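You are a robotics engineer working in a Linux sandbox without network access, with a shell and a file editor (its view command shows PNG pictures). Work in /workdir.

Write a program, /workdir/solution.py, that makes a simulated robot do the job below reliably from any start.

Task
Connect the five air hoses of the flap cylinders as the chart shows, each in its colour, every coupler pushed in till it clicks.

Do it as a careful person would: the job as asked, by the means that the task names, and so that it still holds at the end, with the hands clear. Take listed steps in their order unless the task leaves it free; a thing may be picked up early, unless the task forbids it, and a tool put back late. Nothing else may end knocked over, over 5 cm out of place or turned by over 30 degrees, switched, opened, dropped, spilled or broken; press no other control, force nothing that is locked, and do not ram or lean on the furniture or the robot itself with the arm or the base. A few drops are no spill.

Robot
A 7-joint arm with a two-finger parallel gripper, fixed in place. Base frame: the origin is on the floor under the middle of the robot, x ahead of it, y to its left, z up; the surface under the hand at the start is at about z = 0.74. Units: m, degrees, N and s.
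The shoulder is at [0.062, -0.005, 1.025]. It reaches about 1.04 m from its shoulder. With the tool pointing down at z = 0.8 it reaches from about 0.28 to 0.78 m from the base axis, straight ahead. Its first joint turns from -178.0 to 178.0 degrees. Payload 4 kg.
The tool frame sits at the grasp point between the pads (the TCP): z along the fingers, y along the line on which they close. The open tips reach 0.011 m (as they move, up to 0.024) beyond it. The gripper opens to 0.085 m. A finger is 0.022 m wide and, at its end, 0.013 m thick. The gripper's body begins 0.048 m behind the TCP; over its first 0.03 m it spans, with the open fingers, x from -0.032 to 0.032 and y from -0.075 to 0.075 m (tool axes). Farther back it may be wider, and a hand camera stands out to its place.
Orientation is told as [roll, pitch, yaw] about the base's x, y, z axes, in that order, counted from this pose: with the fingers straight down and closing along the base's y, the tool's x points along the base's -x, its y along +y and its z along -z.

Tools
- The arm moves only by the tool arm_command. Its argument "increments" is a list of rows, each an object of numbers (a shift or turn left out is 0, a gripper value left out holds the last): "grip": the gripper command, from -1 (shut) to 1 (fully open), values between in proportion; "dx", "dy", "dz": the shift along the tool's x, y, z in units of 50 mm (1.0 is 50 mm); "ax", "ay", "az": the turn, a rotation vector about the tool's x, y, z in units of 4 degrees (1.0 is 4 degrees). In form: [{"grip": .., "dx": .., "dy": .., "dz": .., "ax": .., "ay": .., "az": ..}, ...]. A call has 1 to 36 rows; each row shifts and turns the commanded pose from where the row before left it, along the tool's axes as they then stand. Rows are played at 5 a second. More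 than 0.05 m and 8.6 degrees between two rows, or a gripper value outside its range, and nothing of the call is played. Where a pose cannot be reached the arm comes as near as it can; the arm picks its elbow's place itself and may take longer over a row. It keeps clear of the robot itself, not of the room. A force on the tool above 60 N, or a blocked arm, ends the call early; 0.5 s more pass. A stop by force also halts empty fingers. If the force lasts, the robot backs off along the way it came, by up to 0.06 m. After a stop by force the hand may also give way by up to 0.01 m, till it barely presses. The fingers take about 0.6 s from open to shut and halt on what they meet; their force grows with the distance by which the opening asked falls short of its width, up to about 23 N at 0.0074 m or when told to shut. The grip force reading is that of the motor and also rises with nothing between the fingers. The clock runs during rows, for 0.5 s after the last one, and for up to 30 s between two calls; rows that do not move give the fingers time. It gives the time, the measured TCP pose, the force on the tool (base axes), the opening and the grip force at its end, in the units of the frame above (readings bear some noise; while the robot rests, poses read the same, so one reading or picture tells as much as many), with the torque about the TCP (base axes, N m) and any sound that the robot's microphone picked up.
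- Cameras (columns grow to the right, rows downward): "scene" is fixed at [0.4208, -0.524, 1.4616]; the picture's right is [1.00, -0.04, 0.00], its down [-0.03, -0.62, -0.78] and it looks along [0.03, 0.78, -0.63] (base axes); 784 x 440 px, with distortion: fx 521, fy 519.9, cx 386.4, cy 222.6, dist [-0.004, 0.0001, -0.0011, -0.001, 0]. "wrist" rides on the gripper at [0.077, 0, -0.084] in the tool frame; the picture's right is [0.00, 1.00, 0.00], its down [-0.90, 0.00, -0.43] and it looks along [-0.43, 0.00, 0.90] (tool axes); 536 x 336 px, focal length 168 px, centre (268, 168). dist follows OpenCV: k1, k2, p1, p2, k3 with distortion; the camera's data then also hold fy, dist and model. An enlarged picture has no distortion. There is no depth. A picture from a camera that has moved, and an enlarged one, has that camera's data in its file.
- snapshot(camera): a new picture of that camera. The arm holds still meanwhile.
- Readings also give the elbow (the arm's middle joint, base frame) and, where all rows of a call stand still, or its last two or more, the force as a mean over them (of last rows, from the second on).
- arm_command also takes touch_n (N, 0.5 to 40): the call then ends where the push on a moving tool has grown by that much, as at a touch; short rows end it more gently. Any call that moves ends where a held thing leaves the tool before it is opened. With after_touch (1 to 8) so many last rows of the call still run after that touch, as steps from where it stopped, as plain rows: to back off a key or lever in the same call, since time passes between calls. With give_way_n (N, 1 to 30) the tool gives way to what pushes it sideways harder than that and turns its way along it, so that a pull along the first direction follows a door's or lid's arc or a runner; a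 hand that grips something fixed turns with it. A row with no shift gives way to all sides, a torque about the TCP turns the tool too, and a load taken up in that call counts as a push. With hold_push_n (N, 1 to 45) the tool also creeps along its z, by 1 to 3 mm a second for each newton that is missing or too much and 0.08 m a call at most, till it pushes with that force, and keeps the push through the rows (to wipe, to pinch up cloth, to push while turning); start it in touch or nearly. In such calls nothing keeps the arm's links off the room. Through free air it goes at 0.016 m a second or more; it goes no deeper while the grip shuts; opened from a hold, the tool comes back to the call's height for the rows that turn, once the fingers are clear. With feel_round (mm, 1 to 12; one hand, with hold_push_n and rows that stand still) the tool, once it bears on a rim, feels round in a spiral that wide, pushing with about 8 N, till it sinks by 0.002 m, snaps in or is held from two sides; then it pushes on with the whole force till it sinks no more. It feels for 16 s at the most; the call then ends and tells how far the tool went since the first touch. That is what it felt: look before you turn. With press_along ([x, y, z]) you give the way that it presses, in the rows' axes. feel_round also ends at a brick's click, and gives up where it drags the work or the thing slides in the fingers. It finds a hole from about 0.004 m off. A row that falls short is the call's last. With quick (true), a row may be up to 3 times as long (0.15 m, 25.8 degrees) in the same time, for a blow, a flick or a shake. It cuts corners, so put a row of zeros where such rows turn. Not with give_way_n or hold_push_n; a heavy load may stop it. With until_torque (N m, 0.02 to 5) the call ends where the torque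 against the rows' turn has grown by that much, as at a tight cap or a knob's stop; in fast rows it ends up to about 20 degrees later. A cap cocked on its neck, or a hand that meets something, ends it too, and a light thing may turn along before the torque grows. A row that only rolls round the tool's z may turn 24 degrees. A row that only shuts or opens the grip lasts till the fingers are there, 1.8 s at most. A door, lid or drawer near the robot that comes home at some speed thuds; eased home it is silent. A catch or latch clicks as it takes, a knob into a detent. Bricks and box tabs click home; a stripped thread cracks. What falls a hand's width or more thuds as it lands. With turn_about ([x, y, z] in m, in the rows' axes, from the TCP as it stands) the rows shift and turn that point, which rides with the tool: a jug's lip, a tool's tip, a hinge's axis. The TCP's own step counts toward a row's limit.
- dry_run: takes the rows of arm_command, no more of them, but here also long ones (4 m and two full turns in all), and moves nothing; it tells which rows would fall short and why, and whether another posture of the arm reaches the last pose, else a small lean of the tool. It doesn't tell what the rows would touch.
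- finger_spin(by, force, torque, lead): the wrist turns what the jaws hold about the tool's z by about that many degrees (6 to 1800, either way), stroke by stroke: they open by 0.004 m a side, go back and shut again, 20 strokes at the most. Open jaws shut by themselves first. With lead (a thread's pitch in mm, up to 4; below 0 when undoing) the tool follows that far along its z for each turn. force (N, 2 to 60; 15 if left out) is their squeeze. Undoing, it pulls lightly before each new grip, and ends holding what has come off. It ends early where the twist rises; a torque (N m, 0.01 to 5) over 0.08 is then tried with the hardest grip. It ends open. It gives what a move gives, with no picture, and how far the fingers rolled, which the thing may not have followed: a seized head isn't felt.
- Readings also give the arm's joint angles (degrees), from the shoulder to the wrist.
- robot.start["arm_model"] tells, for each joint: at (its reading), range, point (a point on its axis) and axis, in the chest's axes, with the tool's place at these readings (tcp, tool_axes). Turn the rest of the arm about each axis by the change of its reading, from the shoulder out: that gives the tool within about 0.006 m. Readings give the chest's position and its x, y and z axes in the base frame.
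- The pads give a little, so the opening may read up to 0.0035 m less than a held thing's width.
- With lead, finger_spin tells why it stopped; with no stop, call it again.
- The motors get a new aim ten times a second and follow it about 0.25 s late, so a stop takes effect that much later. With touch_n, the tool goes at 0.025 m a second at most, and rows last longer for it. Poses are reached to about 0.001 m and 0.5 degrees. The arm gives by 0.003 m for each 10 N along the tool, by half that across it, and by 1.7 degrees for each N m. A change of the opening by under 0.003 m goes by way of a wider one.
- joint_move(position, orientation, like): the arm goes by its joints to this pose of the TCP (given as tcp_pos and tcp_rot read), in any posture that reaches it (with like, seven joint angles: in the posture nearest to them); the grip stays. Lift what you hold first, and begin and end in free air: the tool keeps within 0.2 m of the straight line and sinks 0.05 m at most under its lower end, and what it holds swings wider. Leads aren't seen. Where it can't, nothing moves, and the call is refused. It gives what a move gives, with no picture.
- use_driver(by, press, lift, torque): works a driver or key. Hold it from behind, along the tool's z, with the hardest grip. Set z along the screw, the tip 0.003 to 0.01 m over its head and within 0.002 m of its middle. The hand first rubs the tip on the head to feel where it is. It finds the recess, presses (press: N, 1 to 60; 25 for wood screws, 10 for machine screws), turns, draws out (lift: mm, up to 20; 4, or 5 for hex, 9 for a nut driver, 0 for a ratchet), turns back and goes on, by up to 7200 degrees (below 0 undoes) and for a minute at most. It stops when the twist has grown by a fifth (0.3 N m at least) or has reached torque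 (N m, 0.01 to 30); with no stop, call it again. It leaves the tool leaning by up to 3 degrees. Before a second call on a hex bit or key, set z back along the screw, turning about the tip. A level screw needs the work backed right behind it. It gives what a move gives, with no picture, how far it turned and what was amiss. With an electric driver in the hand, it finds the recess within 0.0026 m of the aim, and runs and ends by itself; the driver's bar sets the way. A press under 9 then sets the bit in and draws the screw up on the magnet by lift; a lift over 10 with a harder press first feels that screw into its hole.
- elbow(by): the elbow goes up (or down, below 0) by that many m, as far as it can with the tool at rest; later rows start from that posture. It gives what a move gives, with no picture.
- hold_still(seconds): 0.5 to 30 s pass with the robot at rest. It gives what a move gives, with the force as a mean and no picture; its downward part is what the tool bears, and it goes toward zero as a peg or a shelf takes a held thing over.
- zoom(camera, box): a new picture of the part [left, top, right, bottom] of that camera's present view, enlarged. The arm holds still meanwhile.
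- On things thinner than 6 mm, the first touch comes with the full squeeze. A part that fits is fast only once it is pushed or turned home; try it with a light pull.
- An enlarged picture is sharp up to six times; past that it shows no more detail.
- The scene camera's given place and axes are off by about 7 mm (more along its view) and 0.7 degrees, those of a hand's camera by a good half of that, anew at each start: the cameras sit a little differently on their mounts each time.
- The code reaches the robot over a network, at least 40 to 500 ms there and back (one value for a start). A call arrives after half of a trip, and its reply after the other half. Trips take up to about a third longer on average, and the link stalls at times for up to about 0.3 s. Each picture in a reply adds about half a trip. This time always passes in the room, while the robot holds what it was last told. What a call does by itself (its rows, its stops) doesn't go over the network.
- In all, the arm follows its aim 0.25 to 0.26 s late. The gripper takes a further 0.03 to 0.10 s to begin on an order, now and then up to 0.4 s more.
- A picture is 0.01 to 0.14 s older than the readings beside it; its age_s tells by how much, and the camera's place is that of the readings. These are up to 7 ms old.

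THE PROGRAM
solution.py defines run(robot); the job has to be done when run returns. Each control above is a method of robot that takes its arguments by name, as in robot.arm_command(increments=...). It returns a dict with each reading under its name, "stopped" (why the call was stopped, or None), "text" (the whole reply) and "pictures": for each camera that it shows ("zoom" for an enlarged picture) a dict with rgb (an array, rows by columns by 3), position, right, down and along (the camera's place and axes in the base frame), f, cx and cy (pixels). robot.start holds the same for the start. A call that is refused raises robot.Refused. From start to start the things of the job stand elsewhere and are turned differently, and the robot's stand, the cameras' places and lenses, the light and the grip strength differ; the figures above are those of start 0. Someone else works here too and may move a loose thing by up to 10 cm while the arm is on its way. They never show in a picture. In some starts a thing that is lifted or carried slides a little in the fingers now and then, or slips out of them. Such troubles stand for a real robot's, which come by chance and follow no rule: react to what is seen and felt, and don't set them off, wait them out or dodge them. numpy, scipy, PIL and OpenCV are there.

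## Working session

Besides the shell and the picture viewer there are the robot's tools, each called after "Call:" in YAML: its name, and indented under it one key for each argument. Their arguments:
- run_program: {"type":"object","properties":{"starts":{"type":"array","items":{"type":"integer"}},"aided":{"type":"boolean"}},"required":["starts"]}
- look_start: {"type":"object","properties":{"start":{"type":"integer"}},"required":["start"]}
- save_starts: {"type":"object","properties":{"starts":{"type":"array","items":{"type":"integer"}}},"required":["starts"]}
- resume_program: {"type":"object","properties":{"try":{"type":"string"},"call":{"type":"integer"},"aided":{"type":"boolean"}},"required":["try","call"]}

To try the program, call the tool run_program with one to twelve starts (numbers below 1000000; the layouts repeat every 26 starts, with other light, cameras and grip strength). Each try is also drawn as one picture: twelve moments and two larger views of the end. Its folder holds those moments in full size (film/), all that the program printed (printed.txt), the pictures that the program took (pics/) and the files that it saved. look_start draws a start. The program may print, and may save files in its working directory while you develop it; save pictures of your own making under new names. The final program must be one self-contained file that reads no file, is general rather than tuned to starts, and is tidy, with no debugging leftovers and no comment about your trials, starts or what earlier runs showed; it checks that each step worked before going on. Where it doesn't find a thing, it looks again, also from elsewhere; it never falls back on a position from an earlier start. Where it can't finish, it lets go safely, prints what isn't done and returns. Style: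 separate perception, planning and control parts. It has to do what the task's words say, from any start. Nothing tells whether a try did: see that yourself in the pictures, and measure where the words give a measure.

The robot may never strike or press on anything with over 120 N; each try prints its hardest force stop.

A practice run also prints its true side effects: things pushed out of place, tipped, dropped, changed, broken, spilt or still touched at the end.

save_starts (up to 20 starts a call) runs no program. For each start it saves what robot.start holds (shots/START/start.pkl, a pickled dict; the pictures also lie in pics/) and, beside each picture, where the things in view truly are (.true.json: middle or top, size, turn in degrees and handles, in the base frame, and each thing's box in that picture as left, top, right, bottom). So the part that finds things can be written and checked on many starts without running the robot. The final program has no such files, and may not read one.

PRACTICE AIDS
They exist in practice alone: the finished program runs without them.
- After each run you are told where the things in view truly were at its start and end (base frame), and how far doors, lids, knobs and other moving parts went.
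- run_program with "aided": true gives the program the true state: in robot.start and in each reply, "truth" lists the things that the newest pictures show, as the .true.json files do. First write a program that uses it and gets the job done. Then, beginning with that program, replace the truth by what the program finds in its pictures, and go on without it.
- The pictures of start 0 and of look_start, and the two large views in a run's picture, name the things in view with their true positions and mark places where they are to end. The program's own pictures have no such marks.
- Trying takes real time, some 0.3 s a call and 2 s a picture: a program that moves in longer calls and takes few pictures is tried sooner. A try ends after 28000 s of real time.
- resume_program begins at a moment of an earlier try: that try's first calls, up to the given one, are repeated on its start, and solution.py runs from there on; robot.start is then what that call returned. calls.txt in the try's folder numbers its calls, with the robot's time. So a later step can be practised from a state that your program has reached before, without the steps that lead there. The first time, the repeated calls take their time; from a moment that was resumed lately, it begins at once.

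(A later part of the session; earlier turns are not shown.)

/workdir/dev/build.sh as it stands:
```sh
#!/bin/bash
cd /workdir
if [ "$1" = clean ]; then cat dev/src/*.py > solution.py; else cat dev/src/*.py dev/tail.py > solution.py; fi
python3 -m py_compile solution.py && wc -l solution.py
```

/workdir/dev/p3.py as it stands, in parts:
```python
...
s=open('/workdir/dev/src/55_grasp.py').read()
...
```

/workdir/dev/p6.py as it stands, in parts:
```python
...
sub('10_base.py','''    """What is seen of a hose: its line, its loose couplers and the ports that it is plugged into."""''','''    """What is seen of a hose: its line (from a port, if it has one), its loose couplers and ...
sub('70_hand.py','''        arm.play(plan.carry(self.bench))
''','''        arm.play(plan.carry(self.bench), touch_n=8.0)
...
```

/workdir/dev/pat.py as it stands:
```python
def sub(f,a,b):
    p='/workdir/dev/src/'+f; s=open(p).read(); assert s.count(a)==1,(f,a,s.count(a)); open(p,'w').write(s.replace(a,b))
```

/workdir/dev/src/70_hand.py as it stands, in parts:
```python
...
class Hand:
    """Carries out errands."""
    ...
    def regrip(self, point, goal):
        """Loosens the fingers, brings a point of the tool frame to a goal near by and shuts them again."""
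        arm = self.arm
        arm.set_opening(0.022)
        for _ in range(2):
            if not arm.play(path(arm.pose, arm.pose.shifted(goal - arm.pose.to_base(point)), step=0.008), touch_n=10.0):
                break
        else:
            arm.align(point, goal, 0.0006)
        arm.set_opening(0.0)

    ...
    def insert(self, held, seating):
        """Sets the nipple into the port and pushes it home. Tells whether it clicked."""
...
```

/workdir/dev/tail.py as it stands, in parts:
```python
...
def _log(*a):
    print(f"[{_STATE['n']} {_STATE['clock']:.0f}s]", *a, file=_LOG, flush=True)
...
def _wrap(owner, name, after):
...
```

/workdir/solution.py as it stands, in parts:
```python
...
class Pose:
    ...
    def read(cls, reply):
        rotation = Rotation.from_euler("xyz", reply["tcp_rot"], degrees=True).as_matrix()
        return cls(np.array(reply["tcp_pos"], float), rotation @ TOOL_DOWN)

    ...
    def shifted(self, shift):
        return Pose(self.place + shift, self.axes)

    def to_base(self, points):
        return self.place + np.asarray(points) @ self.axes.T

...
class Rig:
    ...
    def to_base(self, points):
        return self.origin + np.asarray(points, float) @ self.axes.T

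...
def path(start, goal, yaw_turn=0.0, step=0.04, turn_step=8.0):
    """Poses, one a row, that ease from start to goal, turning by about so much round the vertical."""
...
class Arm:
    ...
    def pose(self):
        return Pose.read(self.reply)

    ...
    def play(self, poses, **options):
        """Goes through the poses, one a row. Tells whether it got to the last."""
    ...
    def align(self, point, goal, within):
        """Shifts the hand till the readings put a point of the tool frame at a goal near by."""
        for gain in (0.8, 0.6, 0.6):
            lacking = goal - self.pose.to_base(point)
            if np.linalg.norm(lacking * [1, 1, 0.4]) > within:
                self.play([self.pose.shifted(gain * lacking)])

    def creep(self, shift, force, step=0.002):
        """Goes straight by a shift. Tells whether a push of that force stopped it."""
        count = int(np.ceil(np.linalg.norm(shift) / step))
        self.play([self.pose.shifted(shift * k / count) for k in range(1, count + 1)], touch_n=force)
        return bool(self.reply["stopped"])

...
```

```bash
cd /workdir && python3 - <<'E'
import sys; sys.path.insert(0,'dev')
from pat import sub
sub('70_hand.py','''        for _ in range(2):
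            if not arm.play(path(arm.pose, arm.pose.shifted(goal - arm.pose.to_base(point)), step=0.008), touch_n=10.0):
                break
        else:
            arm.align(point, goal, 0.0006)
''','''        if not any(arm.creep(goal - arm.pose.to_base(point), 10.0, 0.005) for _ in range(2)):
            arm.align(point, goal, 0.0006)
''')
p='dev/src/80_job.py'; s=open(p).read(); open(p,'w').write(s.rstrip('\n')+'\n')
E
cat > dev/sabotage3.py <<'E'


# ---- forced faults (development only): weak first pushes; every second time the push from behind is weak too ----
_FAULT = {"push": 0, "weak": False}
_push = Hand.push
def _weak_push(self, way, forces):
    if forces[0] == 16.0:
        _FAULT["push"] += 1
        _FAULT["weak"] = _FAULT["push"] in (1, 4, 7, 10, 13)
        if _FAULT["weak"] or _FAULT["push"] in (3, 6, 9, 12, 15):
            _log("FAULT weak push")
            return _push(self, way - 0.0045, (5.0,))
    elif _FAULT["weak"]:
        _log("FAULT weak push from behind")
        return _push(self, 0.0, (5.0,))
    return _push(self, way, forces)
Hand.push = _weak_push
_wrap(Hand, "push_from_behind", lambda r, *a: r)
E
dev/build.sh && cat dev/sabotage3.py >> solution.py && awk 'length>120' dev/src/*.py
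```

```text
2211 solution.py
```

Call:
run_program:
  starts: [124,125,126,127]
  aided: true

```text
start 124: the program ran to its end; ended at 993 s after 455 calls; force stops 0; side effects: none; picture: runs/029_start124/film.png
truly, at the start (base frame, m): air hose middle [0.406, 0.298, 0.744]; hose coupler middle [0.257, 0.416, 0.747], turned 51.0 degrees; hose coupler middle [0.553, 0.179, 0.747], turned -125.0 degrees; air hose middle [0.287, 0.302, 0.744]; hose coupler middle [0.157, 0.44, 0.747], turned 50.0 degrees; hose coupler middle [0.41, 0.157, 0.747], turned -142.0 degrees; air hose middle [0.342, 0.405, 0.745]; hose coupler middle [0.191, 0.519, 0.747], turned -138.0 degrees; hose coupler middle [0.502, 0.302, 0.753], turned 73.0 degrees; air hose middle [0.629, 0.088, 0.745]; hose coupler middle [0.469, 0.187, 0.747], turned 40.0 degrees; hose coupler middle [0.803, 0.014, 0.753], turned 108.0 degrees; air hose middle [0.673, -0.033, 0.744]; hose coupler middle [0.534, 0.095, 0.747], turned 47.0 degrees; hose coupler middle [0.81, -0.165, 0.747], turned -129.0 degrees
truly, at the end (base frame, m): air hose middle [0.545, 0.381, 0.893]; hose coupler middle [0.52, 0.47, 0.801], turned 96.0 degrees; hose coupler middle [0.569, 0.286, 0.801], turned -102.0 degrees; air hose middle [0.489, 0.373, 0.899]; hose coupler middle [0.439, 0.417, 0.801], turned 87.0 degrees; hose coupler middle [0.538, 0.318, 0.801], turned -115.0 degrees; air hose middle [0.438, 0.43, 0.889]; hose coupler middle [0.354, 0.502, 0.801], turned -1.0 degrees; hose coupler middle [0.507, 0.349, 0.801], turned -123.0 degrees; air hose middle [0.673, 0.196, 0.902]; hose coupler middle [0.632, 0.224, 0.801], turned 19.0 degrees; hose coupler middle [0.7, 0.155,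 0.801], turned -132.0 degrees; air hose middle [0.693, 0.165, 0.877]; hose coupler middle [0.601, 0.255, 0.801], turned 92.0 degrees; hose coupler middle [0.785, 0.071, 0.801], turned -111.0 degrees
found the rig from 30 sightings of its ports
the chart shows: red hose from IN to AIR; yellow hose from C to right ROD; yellow hose from left ROD to A; blue hose from D to right REAR; blue hose from left REAR to B
a red coupler clicked into IN
a red coupler clicked into AIR
a yellow coupler clicked into left ROD
a yellow coupler clicked into A
a blue coupler clicked into B
a blue coupler clicked into left REAR
a blue coupler clicked into D
a blue coupler clicked into right REAR
a yellow coupler clicked into right ROD
a yellow coupler clicked into C
done: all five hoses are connected

start 125: the program ran to its end; ended at 969 s after 472 calls; force stops 0; side effects: none; picture: runs/029_start125/film.png
truly, at the start (base frame, m): air hose middle [0.217, 0.352, 0.744]; hose coupler middle [0.072, 0.475, 0.747], turned 54.0 degrees; hose coupler middle [0.355, 0.222, 0.747], turned -134.0 degrees; air hose middle [0.397, 0.312, 0.746]; hose coupler middle [0.235, 0.408, 0.747], turned -30.0 degrees; hose coupler middle [0.539, 0.189, 0.747], turned 47.0 degrees; air hose middle [0.334, 0.341, 0.745]; hose coupler middle [0.206, 0.481, 0.748], turned -114.0 degrees; hose coupler middle [0.448, 0.189, 0.748], turned 12.0 degrees; air hose middle [0.569, 0.061, 0.744]; hose coupler middle [0.425, 0.184, 0.747], turned 62.0 degrees; hose coupler middle [0.708, -0.069, 0.747], turned -137.0 degrees; air hose middle [0.718, -0.034, 0.744]; hose coupler middle [0.604, 0.117, 0.747], turned 40.0 degrees; hose coupler middle [0.825, -0.19, 0.747], turned -144.0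 degrees
truly, at the end (base frame, m): air hose middle [0.546, 0.382, 0.893]; hose coupler middle [0.52, 0.47, 0.801], turned 70.0 degrees; hose coupler middle [0.569, 0.286, 0.801], turned -90.0 degrees; air hose middle [0.493, 0.367, 0.899]; hose coupler middle [0.439, 0.417, 0.801], turned -100.0 degrees; hose coupler middle [0.538, 0.317, 0.801], turned -56.0 degrees; air hose middle [0.433, 0.429, 0.887]; hose coupler middle [0.354, 0.502, 0.801], turned -169.0 degrees; hose coupler middle [0.507, 0.348, 0.801], turned -47.0 degrees; air hose middle [0.663, 0.193, 0.901]; hose coupler middle [0.631, 0.224, 0.801], turned 98.0 degrees; hose coupler middle [0.7, 0.156, 0.801], turned -105.0 degrees; air hose middle [0.699, 0.17, 0.877]; hose coupler middle [0.601, 0.255, 0.801], turned 52.0 degrees; hose coupler middle [0.784, 0.071, 0.801], turned -107.0 degrees
found the rig from 30 sightings of its ports
the chart shows: red hose from IN to AIR; yellow hose from C to right ROD; yellow hose from left ROD to A; blue hose from D to right REAR; blue hose from left REAR to B
a red coupler clicked into IN
a red coupler clicked into AIR
a yellow coupler clicked into left ROD
laid a yellow hose out anew
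a yellow coupler clicked into A
a blue coupler clicked into left REAR
a blue coupler clicked into B
a yellow coupler clicked into right ROD
a yellow coupler clicked into C
a blue coupler clicked into right REAR
a blue coupler clicked into D
done: all five hoses are connected

start 126: the program ran to its end; ended at 947 s after 453 calls; force stops 0; side effects: none; picture: runs/029_start126/film.png
truly, at the start (base frame, m): air hose middle [0.266, 0.364, 0.744]; hose coupler middle [0.144, 0.509, 0.747], turned 44.0 degrees; hose coupler middle [0.381, 0.213, 0.747], turned -143.0 degrees; air hose middle [0.301, 0.428, 0.744]; hose coupler middle [0.168, 0.563, 0.747], turned 39.0 degrees; hose coupler middle [0.427, 0.287, 0.747], turned -141.0 degrees; air hose middle [0.384, 0.411, 0.744]; hose coupler middle [0.237, 0.53, 0.747], turned 52.0 degrees; hose coupler middle [0.525, 0.285, 0.747], turned -132.0 degrees; air hose middle [0.674, 0.057, 0.744]; hose coupler middle [0.546, 0.197, 0.747], turned 37.0 degrees; hose coupler middle [0.795, -0.089, 0.747], turned -143.0 degrees; air hose middle [0.603, 0.1, 0.744]; hose coupler middle [0.481, 0.245, 0.747], turned 41.0 degrees; hose coupler middle [0.719, -0.05, 0.747], turned -143.0 degrees
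truly, at the end (base frame, m): air hose middle [0.545, 0.453, 0.893]; hose coupler middle [0.52, 0.541, 0.801], turned 82.0 degrees; hose coupler middle [0.569, 0.357, 0.801], turned -84.0 degrees; air hose middle [0.489, 0.445, 0.899]; hose coupler middle [0.438, 0.488, 0.801], turned 123.0 degrees; hose coupler middle [0.538, 0.388, 0.801], turned -116.0 degrees; air hose middle [0.431, 0.495, 0.889]; hose coupler middle [0.354, 0.573, 0.801], turned 5.0 degrees; hose coupler middle [0.507, 0.419, 0.801], turned -140.0 degrees; air hose middle [0.664, 0.258, 0.901]; hose coupler middle [0.631, 0.295, 0.801], turned 33.0 degrees; hose coupler middle [0.7, 0.226, 0.801], turned 168.0 degrees; air hose middle [0.694, 0.239, 0.875]; hose coupler middle [0.6, 0.326, 0.801], turned 116.0 degrees; hose coupler middle [0.785, 0.142, 0.801], turned -109.0 degrees
found the rig from 28 sightings of its ports
the chart shows: red hose from IN to AIR; yellow hose from C to right ROD; yellow hose from left ROD to A; blue hose from D to right REAR; blue hose from left REAR to B
a red coupler clicked into IN
a red coupler clicked into AIR
a blue coupler clicked into B
a blue coupler clicked into left REAR
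a yellow coupler clicked into left ROD
a yellow coupler clicked into A
a yellow coupler clicked into right ROD
a yellow coupler clicked into C
a blue coupler clicked into D
a blue coupler clicked into right REAR
done: all five hoses are connected

start 127: the program ran to its end; ended at 1139 s after 479 calls; force stops 0; side effects: none; picture: runs/029_start127/film.png
truly, at the start (base frame, m): air hose middle [0.297, 0.547, 0.772]; hose coupler middle [0.13, 0.629, 0.747], turned -121.0 degrees; hose coupler middle [0.474, 0.502, 0.771], turned 93.0 degrees; air hose middle [0.323, 0.315, 0.744]; hose coupler middle [0.205, 0.463, 0.747], turned 34.0 degrees; hose coupler middle [0.449, 0.173, 0.747], turned -135.0 degrees; air hose middle [0.39, 0.385, 0.744]; hose coupler middle [0.26, 0.523, 0.747], turned 52.0 degrees; hose coupler middle [0.515, 0.242, 0.747], turned -144.0 degrees; air hose middle [0.623, 0.091, 0.744]; hose coupler middle [0.484, 0.221, 0.747], turned 53.0 degrees; hose coupler middle [0.755, -0.044, 0.747], turned -138.0 degrees; air hose middle [0.785, 0.019, 0.744]; hose coupler middle [0.653, 0.155, 0.747], turned 45.0 degrees; hose coupler middle [0.911, -0.123, 0.747], turned -138.0 degrees
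truly, at the end (base frame, m): air hose middle [0.579, 0.416, 0.893]; hose coupler middle [0.555, 0.506, 0.801], turned 22.0 degrees; hose coupler middle [0.605, 0.322, 0.801], turned -9.0 degrees; air hose middle [0.523, 0.407, 0.899]; hose coupler middle [0.474, 0.452, 0.801], turned 104.0 degrees; hose coupler middle [0.574, 0.353, 0.801], turned -119.0 degrees; air hose middle [0.471, 0.464, 0.889]; hose coupler middle [0.389, 0.537, 0.801], turned 6.0 degrees; hose coupler middle [0.543, 0.384, 0.801], turned -157.0 degrees; air hose middle [0.704, 0.234, 0.901]; hose coupler middle [0.667, 0.259, 0.801], turned 96.0 degrees; hose coupler middle [0.735, 0.191, 0.801], turned -98.0 degrees; air hose middle [0.726, 0.199, 0.877]; hose coupler middle [0.636, 0.29, 0.801], turned 54.0 degrees; hose coupler middle [0.82, 0.107, 0.801], turned -120.0 degrees
found the rig from 29 sightings of its ports
the chart shows: red hose from IN to AIR; yellow hose from left ROD to A; yellow hose from C to right ROD; blue hose from left REAR to B; blue hose from D to right REAR
laid a red hose out anew
laid a red hose out anew
a red coupler clicked into IN
a red coupler clicked into AIR
a yellow coupler clicked into left ROD
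a yellow coupler clicked into A
a blue coupler clicked into B
a blue coupler clicked into left REAR
a blue coupler clicked into right REAR
a blue coupler clicked into D
a yellow coupler clicked into right ROD
a yellow coupler clicked into C
done: all five hoses are connected
```

```bash
cd /workdir && for r in 029_start12{4,5,6,7}; do echo == $r $(grep -ac "push_from_behind cpu.*True" runs/$r/log.txt) true $(grep -ac "push_from_behind cpu.*False" runs/$r/log.txt) false; python3 - <<E
import re,numpy as np
F=[np.linalg.norm(eval(m)) for m in re.findall(r' F (\[[^]]*\])',open('runs/$r/log.txt').read())]
print('max force at call ends',round(max(F),1))
E
grep -a "UNCLEAR\|thud\|pop" runs/$r/log.txt | cut -c1-150 | head -5; done; dev/build.sh clean && cp solution.py dev/final_candidate_2.py && md5sum solution.py && diff dev/final_candidate_1.py solution.py; python3 -m pyflakes solution.py 2>&1 | head
```

```text
== 029_start124 6 true 5 false
max force at call ends 26.7
== 029_start125 5 true 5 false
max force at call ends 28.0
== 029_start126 4 true 6 false
max force at call ends 29.6
== 029_start127 5 true 5 false
max force at call ends 18.6
2120 solution.py
1f166cbf3604e0f919396ee9dd8e1db6  solution.py
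588a589
> 
1951,1954c1952,1954
<     def push_from_behind(self, held, port):
<         """For a coupler that slides in the pads: grips the hose behind it and pushes against its cone."""
<         arm, pads_end = self.arm, np.array([-0.002, 0.0, PAD_END])
<         lacking, neck = TIP - SEATED_HEIGHT - self.tip_depth(held, port), arm.pose.to_base(held.at(CONE_BACK - 0.002))
---
>     def regrip(self, point, goal):
>         """Loosens the fingers, brings a point of the tool frame to a goal near by and shuts them again."""
>         arm = self.arm
1956,1958c1956,1957
<         for _ in range(2):
<             arm.go(arm.pose.shifted(neck - arm.pose.to_base(pads_end)), 0.008)
<         arm.align(pads_end, neck, 0.0006)
---
>         if not any(arm.creep(goal - arm.pose.to_base(point), 10.0, 0.005) for _ in range(2)):
>             arm.align(point, goal, 0.0006)
1960c1959,1971
<         return arm.holds(2 * HOSE_RADIUS) and self.push(max(lacking, 0.0), (20.0, 26.0, 30.0, 30.0))
---
> 
>     def push_from_behind(self, held, slid, port):
>         """For a coupler that has slid in the pads: grips the hose behind it and pushes against its cone.
> 
>         Tells whether it clicked; if not, the fingers take the coupler again as they first held it.
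>         """
>         arm, coupler = self.arm, slid.in_base(self.arm.pose)
>         lacking = max(TIP - SEATED_HEIGHT - self.tip_depth(slid, port), 0.0)
>         self.regrip(np.array([-0.002, 0.0, PAD_END]), coupler.at(CONE_BACK - 0.002))
>         if arm.holds(2 * HOSE_RADIUS) and self.push(lacking, (20.0, 26.0, 30.0, 30.0)):
>             return True
>         self.regrip(held.middle, coupler.middle)
>         return False
1978,1979c1989,1990
<                 if slid is not held and self.tip_depth(slid, port) > 0.005:
<                     return self.push_from_behind(slid, port)
---
>                 if slid is not held and self.tip_depth(slid, port) > 0.005 and self.push_from_behind(held, slid, port):
>                     return True
1988c1999
<             arm.play(path(arm.pose, way[nearest], step=0.015) + way[:nearest][::-1])
---
>             arm.play(path(arm.pose, way[nearest], step=0.015) + way[:nearest][::-1], touch_n=12.0)
2110d2120
< 
python3.13: No module named pyflakes
```

Call:
run_program:
  starts: [200,201,202,203,204,205,206,207,208,209,210,211]

```text
start 200: the program ran to its end; ended at 785 s after 326 calls; force stops 0; side effects: none; picture: runs/030_start200/film.png
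truly, at the start (base frame, m): air hose middle [0.266, 0.453, 0.746]; hose coupler middle [0.137, 0.586, 0.747], turned -126.0 degrees; hose coupler middle [0.349, 0.286, 0.747], turned -49.0 degrees; air hose middle [0.331, 0.392, 0.745]; hose coupler middle [0.221, 0.546, 0.748], turned -37.0 degrees; hose coupler middle [0.433, 0.232, 0.747], turned -149.0 degrees; air hose middle [0.31, 0.575, 0.744]; hose coupler middle [0.185, 0.717, 0.747], turned 42.0 degrees; hose coupler middle [0.428, 0.427, 0.747], turned -141.0 degrees; air hose middle [0.569, 0.178, 0.744]; hose coupler middle [0.422, 0.298, 0.747], turned 46.0 degrees; hose coupler middle [0.719, 0.063, 0.747], turned -130.0 degrees; air hose middle [0.599, 0.142, 0.746]; hose coupler middle [0.505, 0.307, 0.748], turned 26.0 degrees; hose coupler middle [0.692, -0.024, 0.748], turned -147.0 degrees
truly, at the end (base frame, m): air hose middle [0.547, 0.525, 0.893]; hose coupler middle [0.52, 0.612, 0.801], turned 75.0 degrees; hose coupler middle [0.569, 0.427, 0.801], turned -84.0 degrees; air hose middle [0.492, 0.515, 0.899]; hose coupler middle [0.438, 0.558, 0.801], turned -22.0 degrees; hose coupler middle [0.538, 0.459, 0.801], turned 8.0 degrees; air hose middle [0.433, 0.567, 0.889]; hose coupler middle [0.354, 0.643, 0.801], turned 6.0 degrees; hose coupler middle [0.507, 0.49, 0.801], turned -165.0 degrees; air hose middle [0.662, 0.341, 0.901]; hose coupler middle [0.631, 0.366, 0.801], turned 73.0 degrees; hose coupler middle [0.7, 0.297, 0.801], turned -88.0 degrees; air hose middle [0.69, 0.3, 0.873]; hose coupler middle [0.6, 0.396, 0.801], turned -128.0 degrees; hose coupler middle [0.785, 0.212, 0.801], turned 87.0 degrees
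found the rig from 31 sightings of its ports
the chart shows: red hose from IN to AIR; yellow hose from left ROD to A; yellow hose from C to right ROD; blue hose from left REAR to B; blue hose from D to right REAR
a red coupler clicked into IN
a red coupler clicked into AIR
a blue coupler clicked into B
laid a blue hose out anew
a blue coupler clicked into left REAR
a yellow coupler clicked into left ROD
a yellow coupler clicked into A
a blue coupler clicked into right REAR
a blue coupler clicked into D
a yellow coupler clicked into right ROD
a yellow coupler clicked into C
done: all five hoses are connected

start 201: the program ran to its end; ended at 2198 s after 818 calls; force stops 0; side effects: air yellow hose a on the floor; air yellow hose b on the floor; picture: runs/030_start201/film.png
truly, at the start (base frame, m): air hose middle [0.134, 0.487, 0.744]; hose coupler middle [0.019, 0.637, 0.747], turned 57.0 degrees; hose coupler middle [0.229, 0.324, 0.747], turned -159.0 degrees; air hose middle [0.207, 0.425, 0.746]; hose coupler middle [0.053, 0.535, 0.747], turned -120.0 degrees; hose coupler middle [0.35, 0.3, 0.747], turned 45.0 degrees; air hose middle [0.263, 0.484, 0.744]; hose coupler middle [0.129, 0.618, 0.747], turned 46.0 degrees; hose coupler middle [0.391, 0.344, 0.747], turned -138.0 degrees; air hose middle [0.603, 0.127, 0.744]; hose coupler middle [0.476, 0.268, 0.747], turned 48.0 degrees; hose coupler middle [0.722, -0.021, 0.747], turned -143.0 degrees; air hose middle [0.536, 0.058, 0.744]; hose coupler middle [0.373, 0.155, 0.747], turned 60.0 degrees; hose coupler middle [0.694, -0.047, 0.747], turned -123.0 degrees
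truly, at the end (base frame, m): air hose middle [0.438, 0.487, 0.893]; hose coupler middle [0.414, 0.576, 0.801], turned 89.0 degrees; hose coupler middle [0.463, 0.392, 0.801], turned -93.0 degrees; air hose middle [0.384, 0.475, 0.899]; hose coupler middle [0.332, 0.523, 0.801], turned 164.0 degrees; hose coupler middle [0.432, 0.423, 0.801], turned -46.0 degrees; hose coupler middle [0.354, 0.09, 0.009], turned 107.0 degrees; air hose middle [0.559, 0.301, 0.901]; hose coupler middle [0.525, 0.33, 0.801], turned 77.0 degrees; hose coupler middle [0.594, 0.261, 0.801], turned -95.0 degrees; air hose middle [0.327, 0.533, 0.889]; hose coupler middle [0.248, 0.608, 0.801], turned -12.0 degrees; hose coupler middle [0.401, 0.455, 0.801], turned -122.0 degrees
found the rig from 28 sightings of its ports
the chart shows: red hose from IN to AIR; yellow hose from left ROD to A; yellow hose from C to right ROD; blue hose from left REAR to B; blue hose from D to right REAR
a red coupler clicked into IN
a red coupler clicked into AIR
a yellow coupler clicked into A
a yellow coupler clicked into left ROD
a blue coupler clicked into left REAR
the coupler in A has come out
the coupler in left ROD has come out
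a blue coupler clicked into B
a yellow coupler clicked into left ROD
a yellow coupler clicked into A
a blue coupler clicked into right REAR
a blue coupler clicked into D
can't find the yellow hose from C to right ROD
can't find the yellow hose from C to right ROD
can't find the yellow hose from C to right ROD
no way to take the yellow hose from C to right ROD
no way to take the yellow hose from C to right ROD
can't find the yellow hose from C to right ROD
can't find the yellow hose from C to right ROD
no way to take the yellow hose from C to right ROD
can't find the yellow hose from C to right ROD
can't find the yellow hose from C to right ROD
can't find the yellow hose from C to right ROD
can't find the yellow hose from C to right ROD
can't find the yellow hose from C to right ROD
no way to take the yellow hose from C to right ROD
can't find the yellow hose from C to right ROD
can't find the yellow hose from C to right ROD
no way to take the yellow hose from C to right ROD
not done: yellow hose from C to right ROD

start 202: the program ran to its end; ended at 709 s after 320 calls; force stops 0; side effects: none; picture: runs/030_start202/film.png
truly, at the start (base frame, m): air hose middle [0.406, 0.298, 0.744]; hose coupler middle [0.257, 0.416, 0.747], turned 51.0 degrees; hose coupler middle [0.553, 0.179, 0.747], turned -125.0 degrees; air hose middle [0.287, 0.302, 0.744]; hose coupler middle [0.157, 0.44, 0.747], turned 50.0 degrees; hose coupler middle [0.41, 0.157, 0.747], turned -142.0 degrees; air hose middle [0.342, 0.405, 0.745]; hose coupler middle [0.191, 0.519, 0.747], turned -138.0 degrees; hose coupler middle [0.502, 0.302, 0.753], turned 73.0 degrees; air hose middle [0.629, 0.088, 0.745]; hose coupler middle [0.469, 0.187, 0.747], turned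 40.0 degrees; hose coupler middle [0.803, 0.014, 0.753], turned 108.0 degrees; air hose middle [0.673, -0.033, 0.744]; hose coupler middle [0.534, 0.095, 0.747], turned 47.0 degrees; hose coupler middle [0.81, -0.165, 0.747], turned -129.0 degrees
truly, at the end (base frame, m): air hose middle [0.543, 0.38, 0.894]; hose coupler middle [0.519, 0.47, 0.801], turned 90.0 degrees; hose coupler middle [0.569, 0.286, 0.801], turned -100.0 degrees; air hose middle [0.487, 0.37, 0.899]; hose coupler middle [0.438, 0.417, 0.801], turned 85.0 degrees; hose coupler middle [0.538, 0.317, 0.801], turned -119.0 degrees; air hose middle [0.435, 0.43, 0.889]; hose coupler middle [0.353, 0.502, 0.801], turned -8.0 degrees; hose coupler middle [0.507, 0.349, 0.801], turned -123.0 degrees; air hose middle [0.672, 0.196, 0.902]; hose coupler middle [0.632, 0.224, 0.801], turned 11.0 degrees; hose coupler middle [0.7, 0.155, 0.801], turned -117.0 degrees; air hose middle [0.692, 0.165, 0.877]; hose coupler middle [0.6, 0.255, 0.801], turned 82.0 degrees; hose coupler middle [0.784, 0.071, 0.801], turned -109.0 degrees
found the rig from 30 sightings of its ports
the chart shows: red hose from IN to AIR; yellow hose from C to right ROD; yellow hose from left ROD to A; blue hose from D to right REAR; blue hose from left REAR to B
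a red coupler clicked into IN
a red coupler clicked into AIR
a yellow coupler clicked into left ROD
a yellow coupler clicked into A
a blue coupler clicked into B
a blue coupler clicked into left REAR
a blue coupler clicked into D
a blue coupler clicked into right REAR
a yellow coupler clicked into right ROD
a yellow coupler clicked into C
done: all five hoses are connected

start 203: the program ran to its end; ended at 737 s after 305 calls; force stops 0; side effects: none; picture: runs/030_start203/film.png
truly, at the start (base frame, m): air hose middle [0.217, 0.352, 0.744]; hose coupler middle [0.072, 0.475, 0.747], turned 54.0 degrees; hose coupler middle [0.355, 0.222, 0.747], turned -134.0 degrees; air hose middle [0.397, 0.312, 0.746]; hose coupler middle [0.235, 0.408, 0.747], turned -30.0 degrees; hose coupler middle [0.539, 0.189, 0.747], turned 47.0 degrees; air hose middle [0.334, 0.341, 0.745]; hose coupler middle [0.206, 0.481, 0.748], turned -114.0 degrees; hose coupler middle [0.448, 0.189, 0.748], turned 12.0 degrees; air hose middle [0.569, 0.061, 0.744]; hose coupler middle [0.425, 0.184, 0.747], turned 62.0 degrees; hose coupler middle [0.708, -0.069, 0.747], turned -137.0 degrees; air hose middle [0.718, -0.034, 0.744]; hose coupler middle [0.604, 0.117, 0.747], turned 40.0 degrees; hose coupler middle [0.825, -0.19, 0.747], turned -144.0 degrees
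truly, at the end (base frame, m): air hose middle [0.544, 0.38, 0.894]; hose coupler middle [0.519, 0.47, 0.802], turned 80.0 degrees; hose coupler middle [0.569, 0.286, 0.801], turned -88.0 degrees; air hose middle [0.494, 0.371, 0.899]; hose coupler middle [0.438, 0.417, 0.801], turned 6.0 degrees; hose coupler middle [0.538, 0.317, 0.801], turned -135.0 degrees; air hose middle [0.427, 0.425, 0.887]; hose coupler middle [0.354, 0.502, 0.801], turned 178.0 degrees; hose coupler middle [0.507, 0.348, 0.801], turned -15.0 degrees; air hose middle [0.663, 0.193, 0.901]; hose coupler middle [0.631, 0.224, 0.801], turned 76.0 degrees; hose coupler middle [0.7, 0.156, 0.801], turned -105.0 degrees; air hose middle [0.697, 0.169, 0.877]; hose coupler middle [0.6, 0.255, 0.801], turned 65.0 degrees; hose coupler middle [0.784, 0.071, 0.801], turned -104.0 degrees
found the rig from 30 sightings of its ports
the chart shows: red hose from IN to AIR; yellow hose from C to right ROD; yellow hose from left ROD to A; blue hose from D to right REAR; blue hose from left REAR to B
a red coupler clicked into IN
a red coupler clicked into AIR
a blue coupler clicked into left REAR
a blue coupler clicked into B
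a yellow coupler clicked into left ROD
a yellow coupler clicked into A
a yellow coupler clicked into right ROD
a yellow coupler clicked into C
a blue coupler clicked into right REAR
a blue coupler clicked into D
done: all five hoses are connected

start 204: the program ran to its end; ended at 803 s after 308 calls; force stops 0; side effects: none; picture: runs/030_start204/film.png
truly, at the start (base frame, m): air hose middle [0.266, 0.364, 0.744]; hose coupler middle [0.144, 0.509, 0.747], turned 44.0 degrees; hose coupler middle [0.381, 0.213, 0.747], turned -143.0 degrees; air hose middle [0.301, 0.428, 0.744]; hose coupler middle [0.168, 0.563, 0.747], turned 39.0 degrees; hose coupler middle [0.427, 0.287, 0.747], turned -141.0 degrees; air hose middle [0.384, 0.411, 0.744]; hose coupler middle [0.237, 0.53, 0.747], turned 52.0 degrees; hose coupler middle [0.525, 0.285, 0.747], turned -132.0 degrees; air hose middle [0.674, 0.057, 0.744]; hose coupler middle [0.546, 0.197, 0.747], turned 37.0 degrees; hose coupler middle [0.795, -0.089, 0.747], turned -143.0 degrees; air hose middle [0.603, 0.1, 0.744]; hose coupler middle [0.481, 0.245, 0.747], turned 41.0 degrees; hose coupler middle [0.719, -0.05, 0.747], turned -143.0 degrees
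truly, at the end (base frame, m): air hose middle [0.544, 0.451, 0.893]; hose coupler middle [0.52, 0.541, 0.801], turned 96.0 degrees; hose coupler middle [0.569, 0.357, 0.801], turned -85.0 degrees; air hose middle [0.49, 0.445, 0.899]; hose coupler middle [0.438, 0.488, 0.801], turned 88.0 degrees; hose coupler middle [0.538, 0.388, 0.801], turned -117.0 degrees; air hose middle [0.432, 0.496, 0.889]; hose coupler middle [0.354, 0.573, 0.801], turned 10.0 degrees; hose coupler middle [0.507, 0.419, 0.801], turned -154.0 degrees; air hose middle [0.667, 0.258, 0.901]; hose coupler middle [0.632, 0.295, 0.801], turned 27.0 degrees; hose coupler middle [0.7, 0.226, 0.801], turned -175.0 degrees; air hose middle [0.696, 0.239, 0.877]; hose coupler middle [0.601, 0.325, 0.801], turned 70.0 degrees; hose coupler middle [0.785, 0.142, 0.801], turned -108.0 degrees
found the rig from 30 sightings of its ports
the chart shows: red hose from IN to AIR; yellow hose from C to right ROD; yellow hose from left ROD to A; blue hose from D to right REAR; blue hose from left REAR to B
a red coupler clicked into IN
a red coupler clicked into AIR
a blue coupler clicked into B
a blue coupler clicked into left REAR
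a yellow coupler clicked into left ROD
a yellow coupler clicked into A
a yellow coupler clicked into right ROD
a yellow coupler clicked into C
a blue coupler clicked into D
a blue coupler clicked into right REAR
done: all five hoses are connected

start 205: the program ran to its end; ended at 753 s after 325 calls; force stops 0; side effects: none; picture: runs/030_start205/film.png
truly, at the start (base frame, m): air hose middle [0.297, 0.547, 0.772]; hose coupler middle [0.13, 0.629, 0.747], turned -121.0 degrees; hose coupler middle [0.474, 0.502, 0.771], turned 93.0 degrees; air hose middle [0.323, 0.315, 0.744]; hose coupler middle [0.205, 0.463, 0.747], turned 34.0 degrees; hose coupler middle [0.449, 0.173, 0.747], turned -135.0 degrees; air hose middle [0.39, 0.385, 0.744]; hose coupler middle [0.26, 0.523, 0.747], turned 52.0 degrees; hose coupler middle [0.515, 0.242, 0.747], turned -144.0 degrees; air hose middle [0.623, 0.091, 0.744]; hose coupler middle [0.484, 0.221, 0.747], turned 53.0 degrees; hose coupler middle [0.755, -0.044, 0.747], turned -138.0 degrees; air hose middle [0.785, 0.019, 0.744]; hose coupler middle [0.653, 0.155, 0.747], turned 45.0 degrees; hose coupler middle [0.911, -0.123, 0.747], turned -138.0 degrees
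truly, at the end (base frame, m): air hose middle [0.581, 0.412, 0.893]; hose coupler middle [0.555, 0.505, 0.801], turned -66.0 degrees; hose coupler middle [0.605, 0.322, 0.801], turned 60.0 degrees; air hose middle [0.522, 0.406, 0.899]; hose coupler middle [0.474, 0.452, 0.801], turned 103.0 degrees; hose coupler middle [0.573, 0.353, 0.801], turned -122.0 degrees; air hose middle [0.47, 0.463, 0.889]; hose coupler middle [0.389, 0.537, 0.801], turned 5.0 degrees; hose coupler middle [0.542, 0.384, 0.801], turned -151.0 degrees; air hose middle [0.7, 0.23, 0.902]; hose coupler middle [0.667, 0.259, 0.801], turned 62.0 degrees; hose coupler middle [0.735, 0.191, 0.801], turned -107.0 degrees; air hose middle [0.733, 0.204, 0.877]; hose coupler middle [0.636, 0.29, 0.801], turned 49.0 degrees; hose coupler middle [0.82, 0.106, 0.801], turned -118.0 degrees
found the rig from 29 sightings of its ports
the chart shows: red hose from IN to AIR; yellow hose from left ROD to A; yellow hose from C to right ROD; blue hose from left REAR to B; blue hose from D to right REAR
laid a red hose out anew
a red coupler clicked into IN
a red coupler clicked into AIR
a yellow coupler clicked into left ROD
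a yellow coupler clicked into A
a blue coupler clicked into B
a blue coupler clicked into left REAR
a yellow coupler clicked into right ROD
a yellow coupler clicked into C
a blue coupler clicked into right REAR
a blue coupler clicked into D
done: all five hoses are connected

start 206: the program ran to its end; ended at 880 s after 335 calls; force stops 0; side effects: none; picture: runs/030_start206/film.png
truly, at the start (base frame, m): air hose middle [0.144, 0.348, 0.744]; hose coupler middle [-0.012, 0.456, 0.747], turned 59.0 degrees; hose coupler middle [0.294, 0.232, 0.747], turned -128.0 degrees; air hose middle [0.231, 0.434, 0.744]; hose coupler middle [0.124, 0.591, 0.747], turned 63.0 degrees; hose coupler middle [0.33, 0.273, 0.747], turned -153.0 degrees; air hose middle [0.268, 0.348, 0.744]; hose coupler middle [0.164, 0.506, 0.747], turned 36.0 degrees; hose coupler middle [0.365, 0.185, 0.747], turned -149.0 degrees; air hose middle [0.655, -0.12, 0.743]; hose coupler middle [0.545, -0.25, 0.688], turned 42.0 degrees; hose coupler middle [0.801, -0.004, 0.748], turned 78.0 degrees; air hose middle [0.578, -0.005, 0.749]; hose coupler middle [0.441, 0.126, 0.747], turned -131.0 degrees; hose coupler middle [0.719, -0.131, 0.747], turned 50.0 degrees
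truly, at the end (base frame, m): air hose middle [0.474, 0.381, 0.893]; hose coupler middle [0.449, 0.47, 0.801], turned 83.0 degrees; hose coupler middle [0.498, 0.286, 0.801], turned -85.0 degrees; air hose middle [0.418, 0.373, 0.899]; hose coupler middle [0.367, 0.417, 0.801], turned 55.0 degrees; hose coupler middle [0.468, 0.318, 0.801], turned -114.0 degrees; air hose middle [0.362, 0.431, 0.889]; hose coupler middle [0.283, 0.502, 0.801], turned 68.0 degrees; hose coupler middle [0.436, 0.349, 0.801], turned -107.0 degrees; air hose middle [0.594, 0.186, 0.901]; hose coupler middle [0.561, 0.224, 0.801], turned 29.0 degrees; hose coupler middle [0.629, 0.155, 0.801], turned -167.0 degrees; air hose middle [0.626, 0.168, 0.876]; hose coupler middle [0.53, 0.255, 0.801], turned -96.0 degrees; hose coupler middle [0.714, 0.071, 0.801], turned -34.0 degrees
found the rig from 31 sightings of its ports
the chart shows: red hose from IN to AIR; yellow hose from C to right ROD; yellow hose from left ROD to A; blue hose from D to right REAR; blue hose from left REAR to B
a red coupler clicked into IN
a red coupler clicked into AIR
a yellow coupler clicked into A
a yellow coupler clicked into left ROD
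a blue coupler clicked into B
a blue coupler clicked into left REAR
laid a blue hose out anew
a yellow coupler clicked into C
a yellow coupler clicked into right ROD
a blue coupler clicked into D
a blue coupler clicked into right REAR
done: all five hoses are connected

start 207: the program ran to its end; ended at 843 s after 342 calls; force stops 0; side effects: none; picture: runs/030_start207/film.png
truly, at the start (base frame, m): air hose middle [0.224, 0.278, 0.744]; hose coupler middle [0.085, 0.407, 0.747], turned 42.0 degrees; hose coupler middle [0.377, 0.167, 0.747], turned -118.0 degrees; air hose middle [0.237, 0.337, 0.744]; hose coupler middle [0.103, 0.471, 0.747], turned 53.0 degrees; hose coupler middle [0.365, 0.197, 0.747], turned -141.0 degrees; air hose middle [0.33, 0.323, 0.744]; hose coupler middle [0.187, 0.447, 0.747], turned 50.0 degrees; hose coupler middle [0.467, 0.193, 0.747], turned -133.0 degrees; air hose middle [0.42, 0.033, 0.744]; hose coupler middle [0.283, 0.164, 0.747], turned 48.0 degrees; hose coupler middle [0.55, -0.105, 0.747], turned -139.0 degrees; air hose middle [0.693, -0.001, 0.744]; hose coupler middle [0.55, 0.123, 0.747], turned 50.0 degrees; hose coupler middle [0.83, -0.132, 0.747], turned -134.0 degrees
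truly, at the end (base frame, m): air hose middle [0.473, 0.381, 0.894]; hose coupler middle [0.449, 0.47, 0.801], turned 85.0 degrees; hose coupler middle [0.499, 0.286, 0.801], turned -83.0 degrees; air hose middle [0.418, 0.373, 0.899]; hose coupler middle [0.368, 0.417, 0.801], turned 60.0 degrees; hose coupler middle [0.467, 0.317, 0.801], turned -114.0 degrees; air hose middle [0.365, 0.429, 0.889]; hose coupler middle [0.283, 0.502, 0.801], turned -15.0 degrees; hose coupler middle [0.436, 0.348, 0.801], turned -128.0 degrees; air hose middle [0.592, 0.192, 0.901]; hose coupler middle [0.56, 0.224, 0.801], turned 91.0 degrees; hose coupler middle [0.629, 0.155, 0.801], turned -109.0 degrees; air hose middle [0.627, 0.168, 0.877]; hose coupler middle [0.53, 0.255, 0.801], turned 40.0 degrees; hose coupler middle [0.714, 0.071, 0.801], turned -97.0 degrees
found the rig from 30 sightings of its ports
the chart shows: red hose from IN to AIR; yellow hose from left ROD to A; yellow hose from C to right ROD; blue hose from left REAR to B; blue hose from D to right REAR
laid a red hose out anew
laid a red hose out anew
a red coupler clicked into IN
a red coupler clicked into AIR
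a yellow coupler clicked into left ROD
a yellow coupler clicked into A
a blue coupler clicked into B
a blue coupler clicked into left REAR
a yellow coupler clicked into right ROD
a yellow coupler clicked into C
a blue coupler clicked into right REAR
a blue coupler clicked into D
done: all five hoses are connected

start 208: the program ran to its end; ended at 756 s after 318 calls; force stops 0; side effects: none; picture: runs/030_start208/film.png
truly, at the start (base frame, m): air hose middle [0.185, 0.451, 0.744]; hose coupler middle [0.052, 0.586, 0.747], turned 49.0 degrees; hose coupler middle [0.311, 0.309, 0.747], turned -139.0 degrees; air hose middle [0.245, 0.457, 0.744]; hose coupler middle [0.106, 0.586, 0.747], turned 54.0 degrees; hose coupler middle [0.379, 0.322, 0.747], turned -138.0 degrees; air hose middle [0.386, 0.419, 0.744]; hose coupler middle [0.24, 0.54, 0.747], turned 53.0 degrees; hose coupler middle [0.529, 0.294, 0.747], turned -134.0 degrees; air hose middle [0.542, 0.119, 0.745]; hose coupler middle [0.452, 0.286, 0.747], turned 29.0 degrees; hose coupler middle [0.616, -0.055, 0.747], turned -158.0 degrees; air hose middle [0.616, 0.084, 0.744]; hose coupler middle [0.474, 0.209, 0.747], turned 53.0 degrees; hose coupler middle [0.747, -0.054, 0.747], turned -143.0 degrees
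truly, at the end (base frame, m): air hose middle [0.507, 0.486, 0.894]; hose coupler middle [0.484, 0.576, 0.801], turned 99.0 degrees; hose coupler middle [0.534, 0.392, 0.801], turned -88.0 degrees; air hose middle [0.452, 0.478, 0.899]; hose coupler middle [0.403, 0.523, 0.801], turned 86.0 degrees; hose coupler middle [0.503, 0.424, 0.801], turned -113.0 degrees; air hose middle [0.4, 0.534, 0.889]; hose coupler middle [0.319, 0.608, 0.801], turned -2.0 degrees; hose coupler middle [0.471, 0.454, 0.801], turned -145.0 degrees; air hose middle [0.633, 0.304, 0.901]; hose coupler middle [0.596, 0.33, 0.801], turned 122.0 degrees; hose coupler middle [0.665, 0.262, 0.801], turned -132.0 degrees; air hose middle [0.654, 0.269, 0.876]; hose coupler middle [0.565, 0.361, 0.801], turned 75.0 degrees; hose coupler middle [0.749, 0.177, 0.801], turned -98.0 degrees
found the rig from 30 sightings of its ports
the chart shows: red hose from IN to AIR; yellow hose from left ROD to A; yellow hose from C to right ROD; blue hose from left REAR to B; blue hose from D to right REAR
a red coupler clicked into IN
a red coupler clicked into AIR
a yellow coupler clicked into left ROD
a yellow coupler clicked into A
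a blue coupler clicked into B
a blue coupler clicked into left REAR
a blue coupler clicked into right REAR
a blue coupler clicked into D
a yellow coupler clicked into right ROD
a yellow coupler clicked into C
done: all five hoses are connected

start 209: the program ran to its end; ended at 755 s after 320 calls; force stops 0; side effects: none; picture: runs/030_start209/film.png
truly, at the start (base frame, m): air hose middle [0.119, 0.478, 0.744]; hose coupler middle [-0.006, 0.621, 0.747], turned 46.0 degrees; hose coupler middle [0.237, 0.33, 0.747], turned -145.0 degrees; air hose middle [0.194, 0.533, 0.744]; hose coupler middle [0.091, 0.691, 0.747], turned -150.0 degrees; hose coupler middle [0.275, 0.362, 0.747], turned -160.0 degrees; air hose middle [0.286, 0.454, 0.746]; hose coupler middle [0.119, 0.537, 0.747], turned -103.0 degrees; hose coupler middle [0.423, 0.327, 0.747], turned 37.0 degrees; air hose middle [0.511, 0.164, 0.744]; hose coupler middle [0.379, 0.3, 0.747], turned 50.0 degrees; hose coupler middle [0.637, 0.022, 0.747], turned -141.0 degrees; air hose middle [0.436, 0.109, 0.744]; hose coupler middle [0.289, 0.229, 0.747], turned 51.0 degrees; hose coupler middle [0.577, -0.018, 0.747], turned -132.0 degrees
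truly, at the end (base frame, m): air hose middle [0.435, 0.484, 0.893]; hose coupler middle [0.463, 0.392, 0.801], turned 122.0 degrees; hose coupler middle [0.413, 0.576, 0.801], turned -129.0 degrees; air hose middle [0.385, 0.481, 0.899]; hose coupler middle [0.333, 0.524, 0.801], turned 57.0 degrees; hose coupler middle [0.432, 0.424, 0.801], turned -119.0 degrees; air hose middle [0.33, 0.536, 0.888]; hose coupler middle [0.248, 0.608, 0.801], turned -63.0 degrees; hose coupler middle [0.401, 0.455, 0.801], turned -84.0 degrees; air hose middle [0.568, 0.302, 0.902]; hose coupler middle [0.526, 0.331, 0.802], turned 9.0 degrees; hose coupler middle [0.594, 0.261, 0.801], turned -160.0 degrees; air hose middle [0.588, 0.271, 0.878]; hose coupler middle [0.495, 0.361, 0.801], turned 31.0 degrees; hose coupler middle [0.678, 0.177, 0.801], turned -91.0 degrees
found the rig from 29 sightings of its ports
the chart shows: red hose from IN to AIR; yellow hose from left ROD to A; yellow hose from C to right ROD; blue hose from left REAR to B; blue hose from D to right REAR
a red coupler clicked into IN
a red coupler clicked into AIR
a yellow coupler clicked into left ROD
a yellow coupler clicked into A
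a blue coupler clicked into B
a blue coupler clicked into left REAR
a blue coupler clicked into D
a blue coupler clicked into right REAR
a yellow coupler clicked into right ROD
a yellow coupler clicked into C
done: all five hoses are connected

start 210: the program ran to its end; ended at 842 s after 346 calls; force stops 0; side effects: none; picture: runs/030_start210/film.png
truly, at the start (base frame, m): air hose middle [0.208, 0.357, 0.744]; hose coupler middle [0.072, 0.489, 0.747], turned 46.0 degrees; hose coupler middle [0.338, 0.218, 0.747], turned -132.0 degrees; air hose middle [0.326, 0.278, 0.744]; hose coupler middle [0.23, 0.441, 0.747], turned 35.0 degrees; hose coupler middle [0.415, 0.11, 0.747], turned -155.0 degrees; air hose middle [0.273, 0.423, 0.744]; hose coupler middle [0.144, 0.562, 0.747], turned 44.0 degrees; hose coupler middle [0.395, 0.277, 0.747], turned -140.0 degrees; air hose middle [0.615, 0.105, 0.744]; hose coupler middle [0.462, 0.217, 0.747], turned 55.0 degrees; hose coupler middle [0.762, -0.014, 0.747], turned -132.0 degrees; air hose middle [0.7, 0.065, 0.744]; hose coupler middle [0.555, 0.188, 0.747], turned 51.0 degrees; hose coupler middle [0.839, -0.064, 0.747], turned -133.0 degrees
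truly, at the end (base frame, m): air hose middle [0.505, 0.418, 0.893]; hose coupler middle [0.534, 0.322, 0.801], turned 126.0 degrees; hose coupler middle [0.484, 0.505, 0.801], turned -20.0 degrees; air hose middle [0.451, 0.407, 0.899]; hose coupler middle [0.403, 0.452, 0.801], turned 106.0 degrees; hose coupler middle [0.503, 0.353, 0.801], turned -119.0 degrees; air hose middle [0.4, 0.463, 0.889]; hose coupler middle [0.318, 0.537, 0.801], turned -22.0 degrees; hose coupler middle [0.472, 0.384, 0.8], turned -148.0 degrees; air hose middle [0.633, 0.226, 0.902]; hose coupler middle [0.597, 0.26, 0.801], turned 27.0 degrees; hose coupler middle [0.665, 0.19, 0.801], turned -163.0 degrees; air hose middle [0.663, 0.205, 0.877]; hose coupler middle [0.566, 0.29, 0.801], turned 40.0 degrees; hose coupler middle [0.749, 0.106, 0.801], turned -108.0 degrees
found the rig from 29 sightings of its ports
the chart shows: red hose from IN to AIR; yellow hose from left ROD to A; yellow hose from C to right ROD; blue hose from left REAR to B; blue hose from D to right REAR
a red coupler clicked into IN
there is no room for the fingers
laid a red hose out anew
a red coupler clicked into AIR
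a yellow coupler clicked into left ROD
a yellow coupler clicked into A
a blue coupler clicked into B
a blue coupler clicked into left REAR
a yellow coupler clicked into right ROD
a yellow coupler clicked into C
a blue coupler clicked into D
a blue coupler clicked into right REAR
done: all five hoses are connected

start 211: the program ran to its end; ended at 737 s after 306 calls; force stops 0; side effects: none; picture: runs/030_start211/film.png
truly, at the start (base frame, m): air hose middle [0.289, 0.312, 0.744]; hose coupler middle [0.153, 0.445, 0.747], turned 50.0 degrees; hose coupler middle [0.417, 0.173, 0.747], turned -138.0 degrees; air hose middle [0.358, 0.377, 0.744]; hose coupler middle [0.222, 0.509, 0.747], turned 52.0 degrees; hose coupler middle [0.488, 0.239, 0.747], turned -139.0 degrees; air hose middle [0.366, 0.43, 0.744]; hose coupler middle [0.225, 0.557, 0.747], turned 48.0 degrees; hose coupler middle [0.501, 0.297, 0.747], turned -135.0 degrees; air hose middle [0.72, 0.07, 0.744]; hose coupler middle [0.568, 0.183, 0.747], turned 60.0 degrees; hose coupler middle [0.867, -0.05, 0.747], turned -132.0 degrees; air hose middle [0.686, 0.007, 0.744]; hose coupler middle [0.551, 0.14, 0.747], turned 46.0 degrees; hose coupler middle [0.814, -0.133, 0.747], turned -137.0 degrees
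truly, at the end (base frame, m): air hose middle [0.579, 0.417, 0.894]; hose coupler middle [0.555, 0.505, 0.801], turned 83.0 degrees; hose coupler middle [0.604, 0.322, 0.801], turned -88.0 degrees; air hose middle [0.523, 0.407, 0.899]; hose coupler middle [0.473, 0.453, 0.801], turned 86.0 degrees; hose coupler middle [0.573, 0.353, 0.801], turned -118.0 degrees; air hose middle [0.468, 0.467, 0.889]; hose coupler middle [0.389, 0.537, 0.801], turned 63.0 degrees; hose coupler middle [0.542, 0.385, 0.801], turned -106.0 degrees; air hose middle [0.709, 0.231, 0.901]; hose coupler middle [0.667, 0.26, 0.801], turned 11.0 degrees; hose coupler middle [0.735, 0.19, 0.801], turned -120.0 degrees; air hose middle [0.728, 0.201, 0.877]; hose coupler middle [0.636, 0.291, 0.801], turned 79.0 degrees; hose coupler middle [0.82, 0.107, 0.801], turned -120.0 degrees
found the rig from 30 sightings of its ports
the chart shows: red hose from IN to AIR; yellow hose from left ROD to A; yellow hose from C to right ROD; blue hose from left REAR to B; blue hose from D to right REAR
a red coupler clicked into IN
a red coupler clicked into AIR
a yellow coupler clicked into A
a yellow coupler clicked into left ROD
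a blue coupler clicked into B
a blue coupler clicked into left REAR
a blue coupler clicked into D
a blue coupler clicked into right REAR
a yellow coupler clicked into right ROD
a yellow coupler clicked into C
done: all five hoses are connected
```

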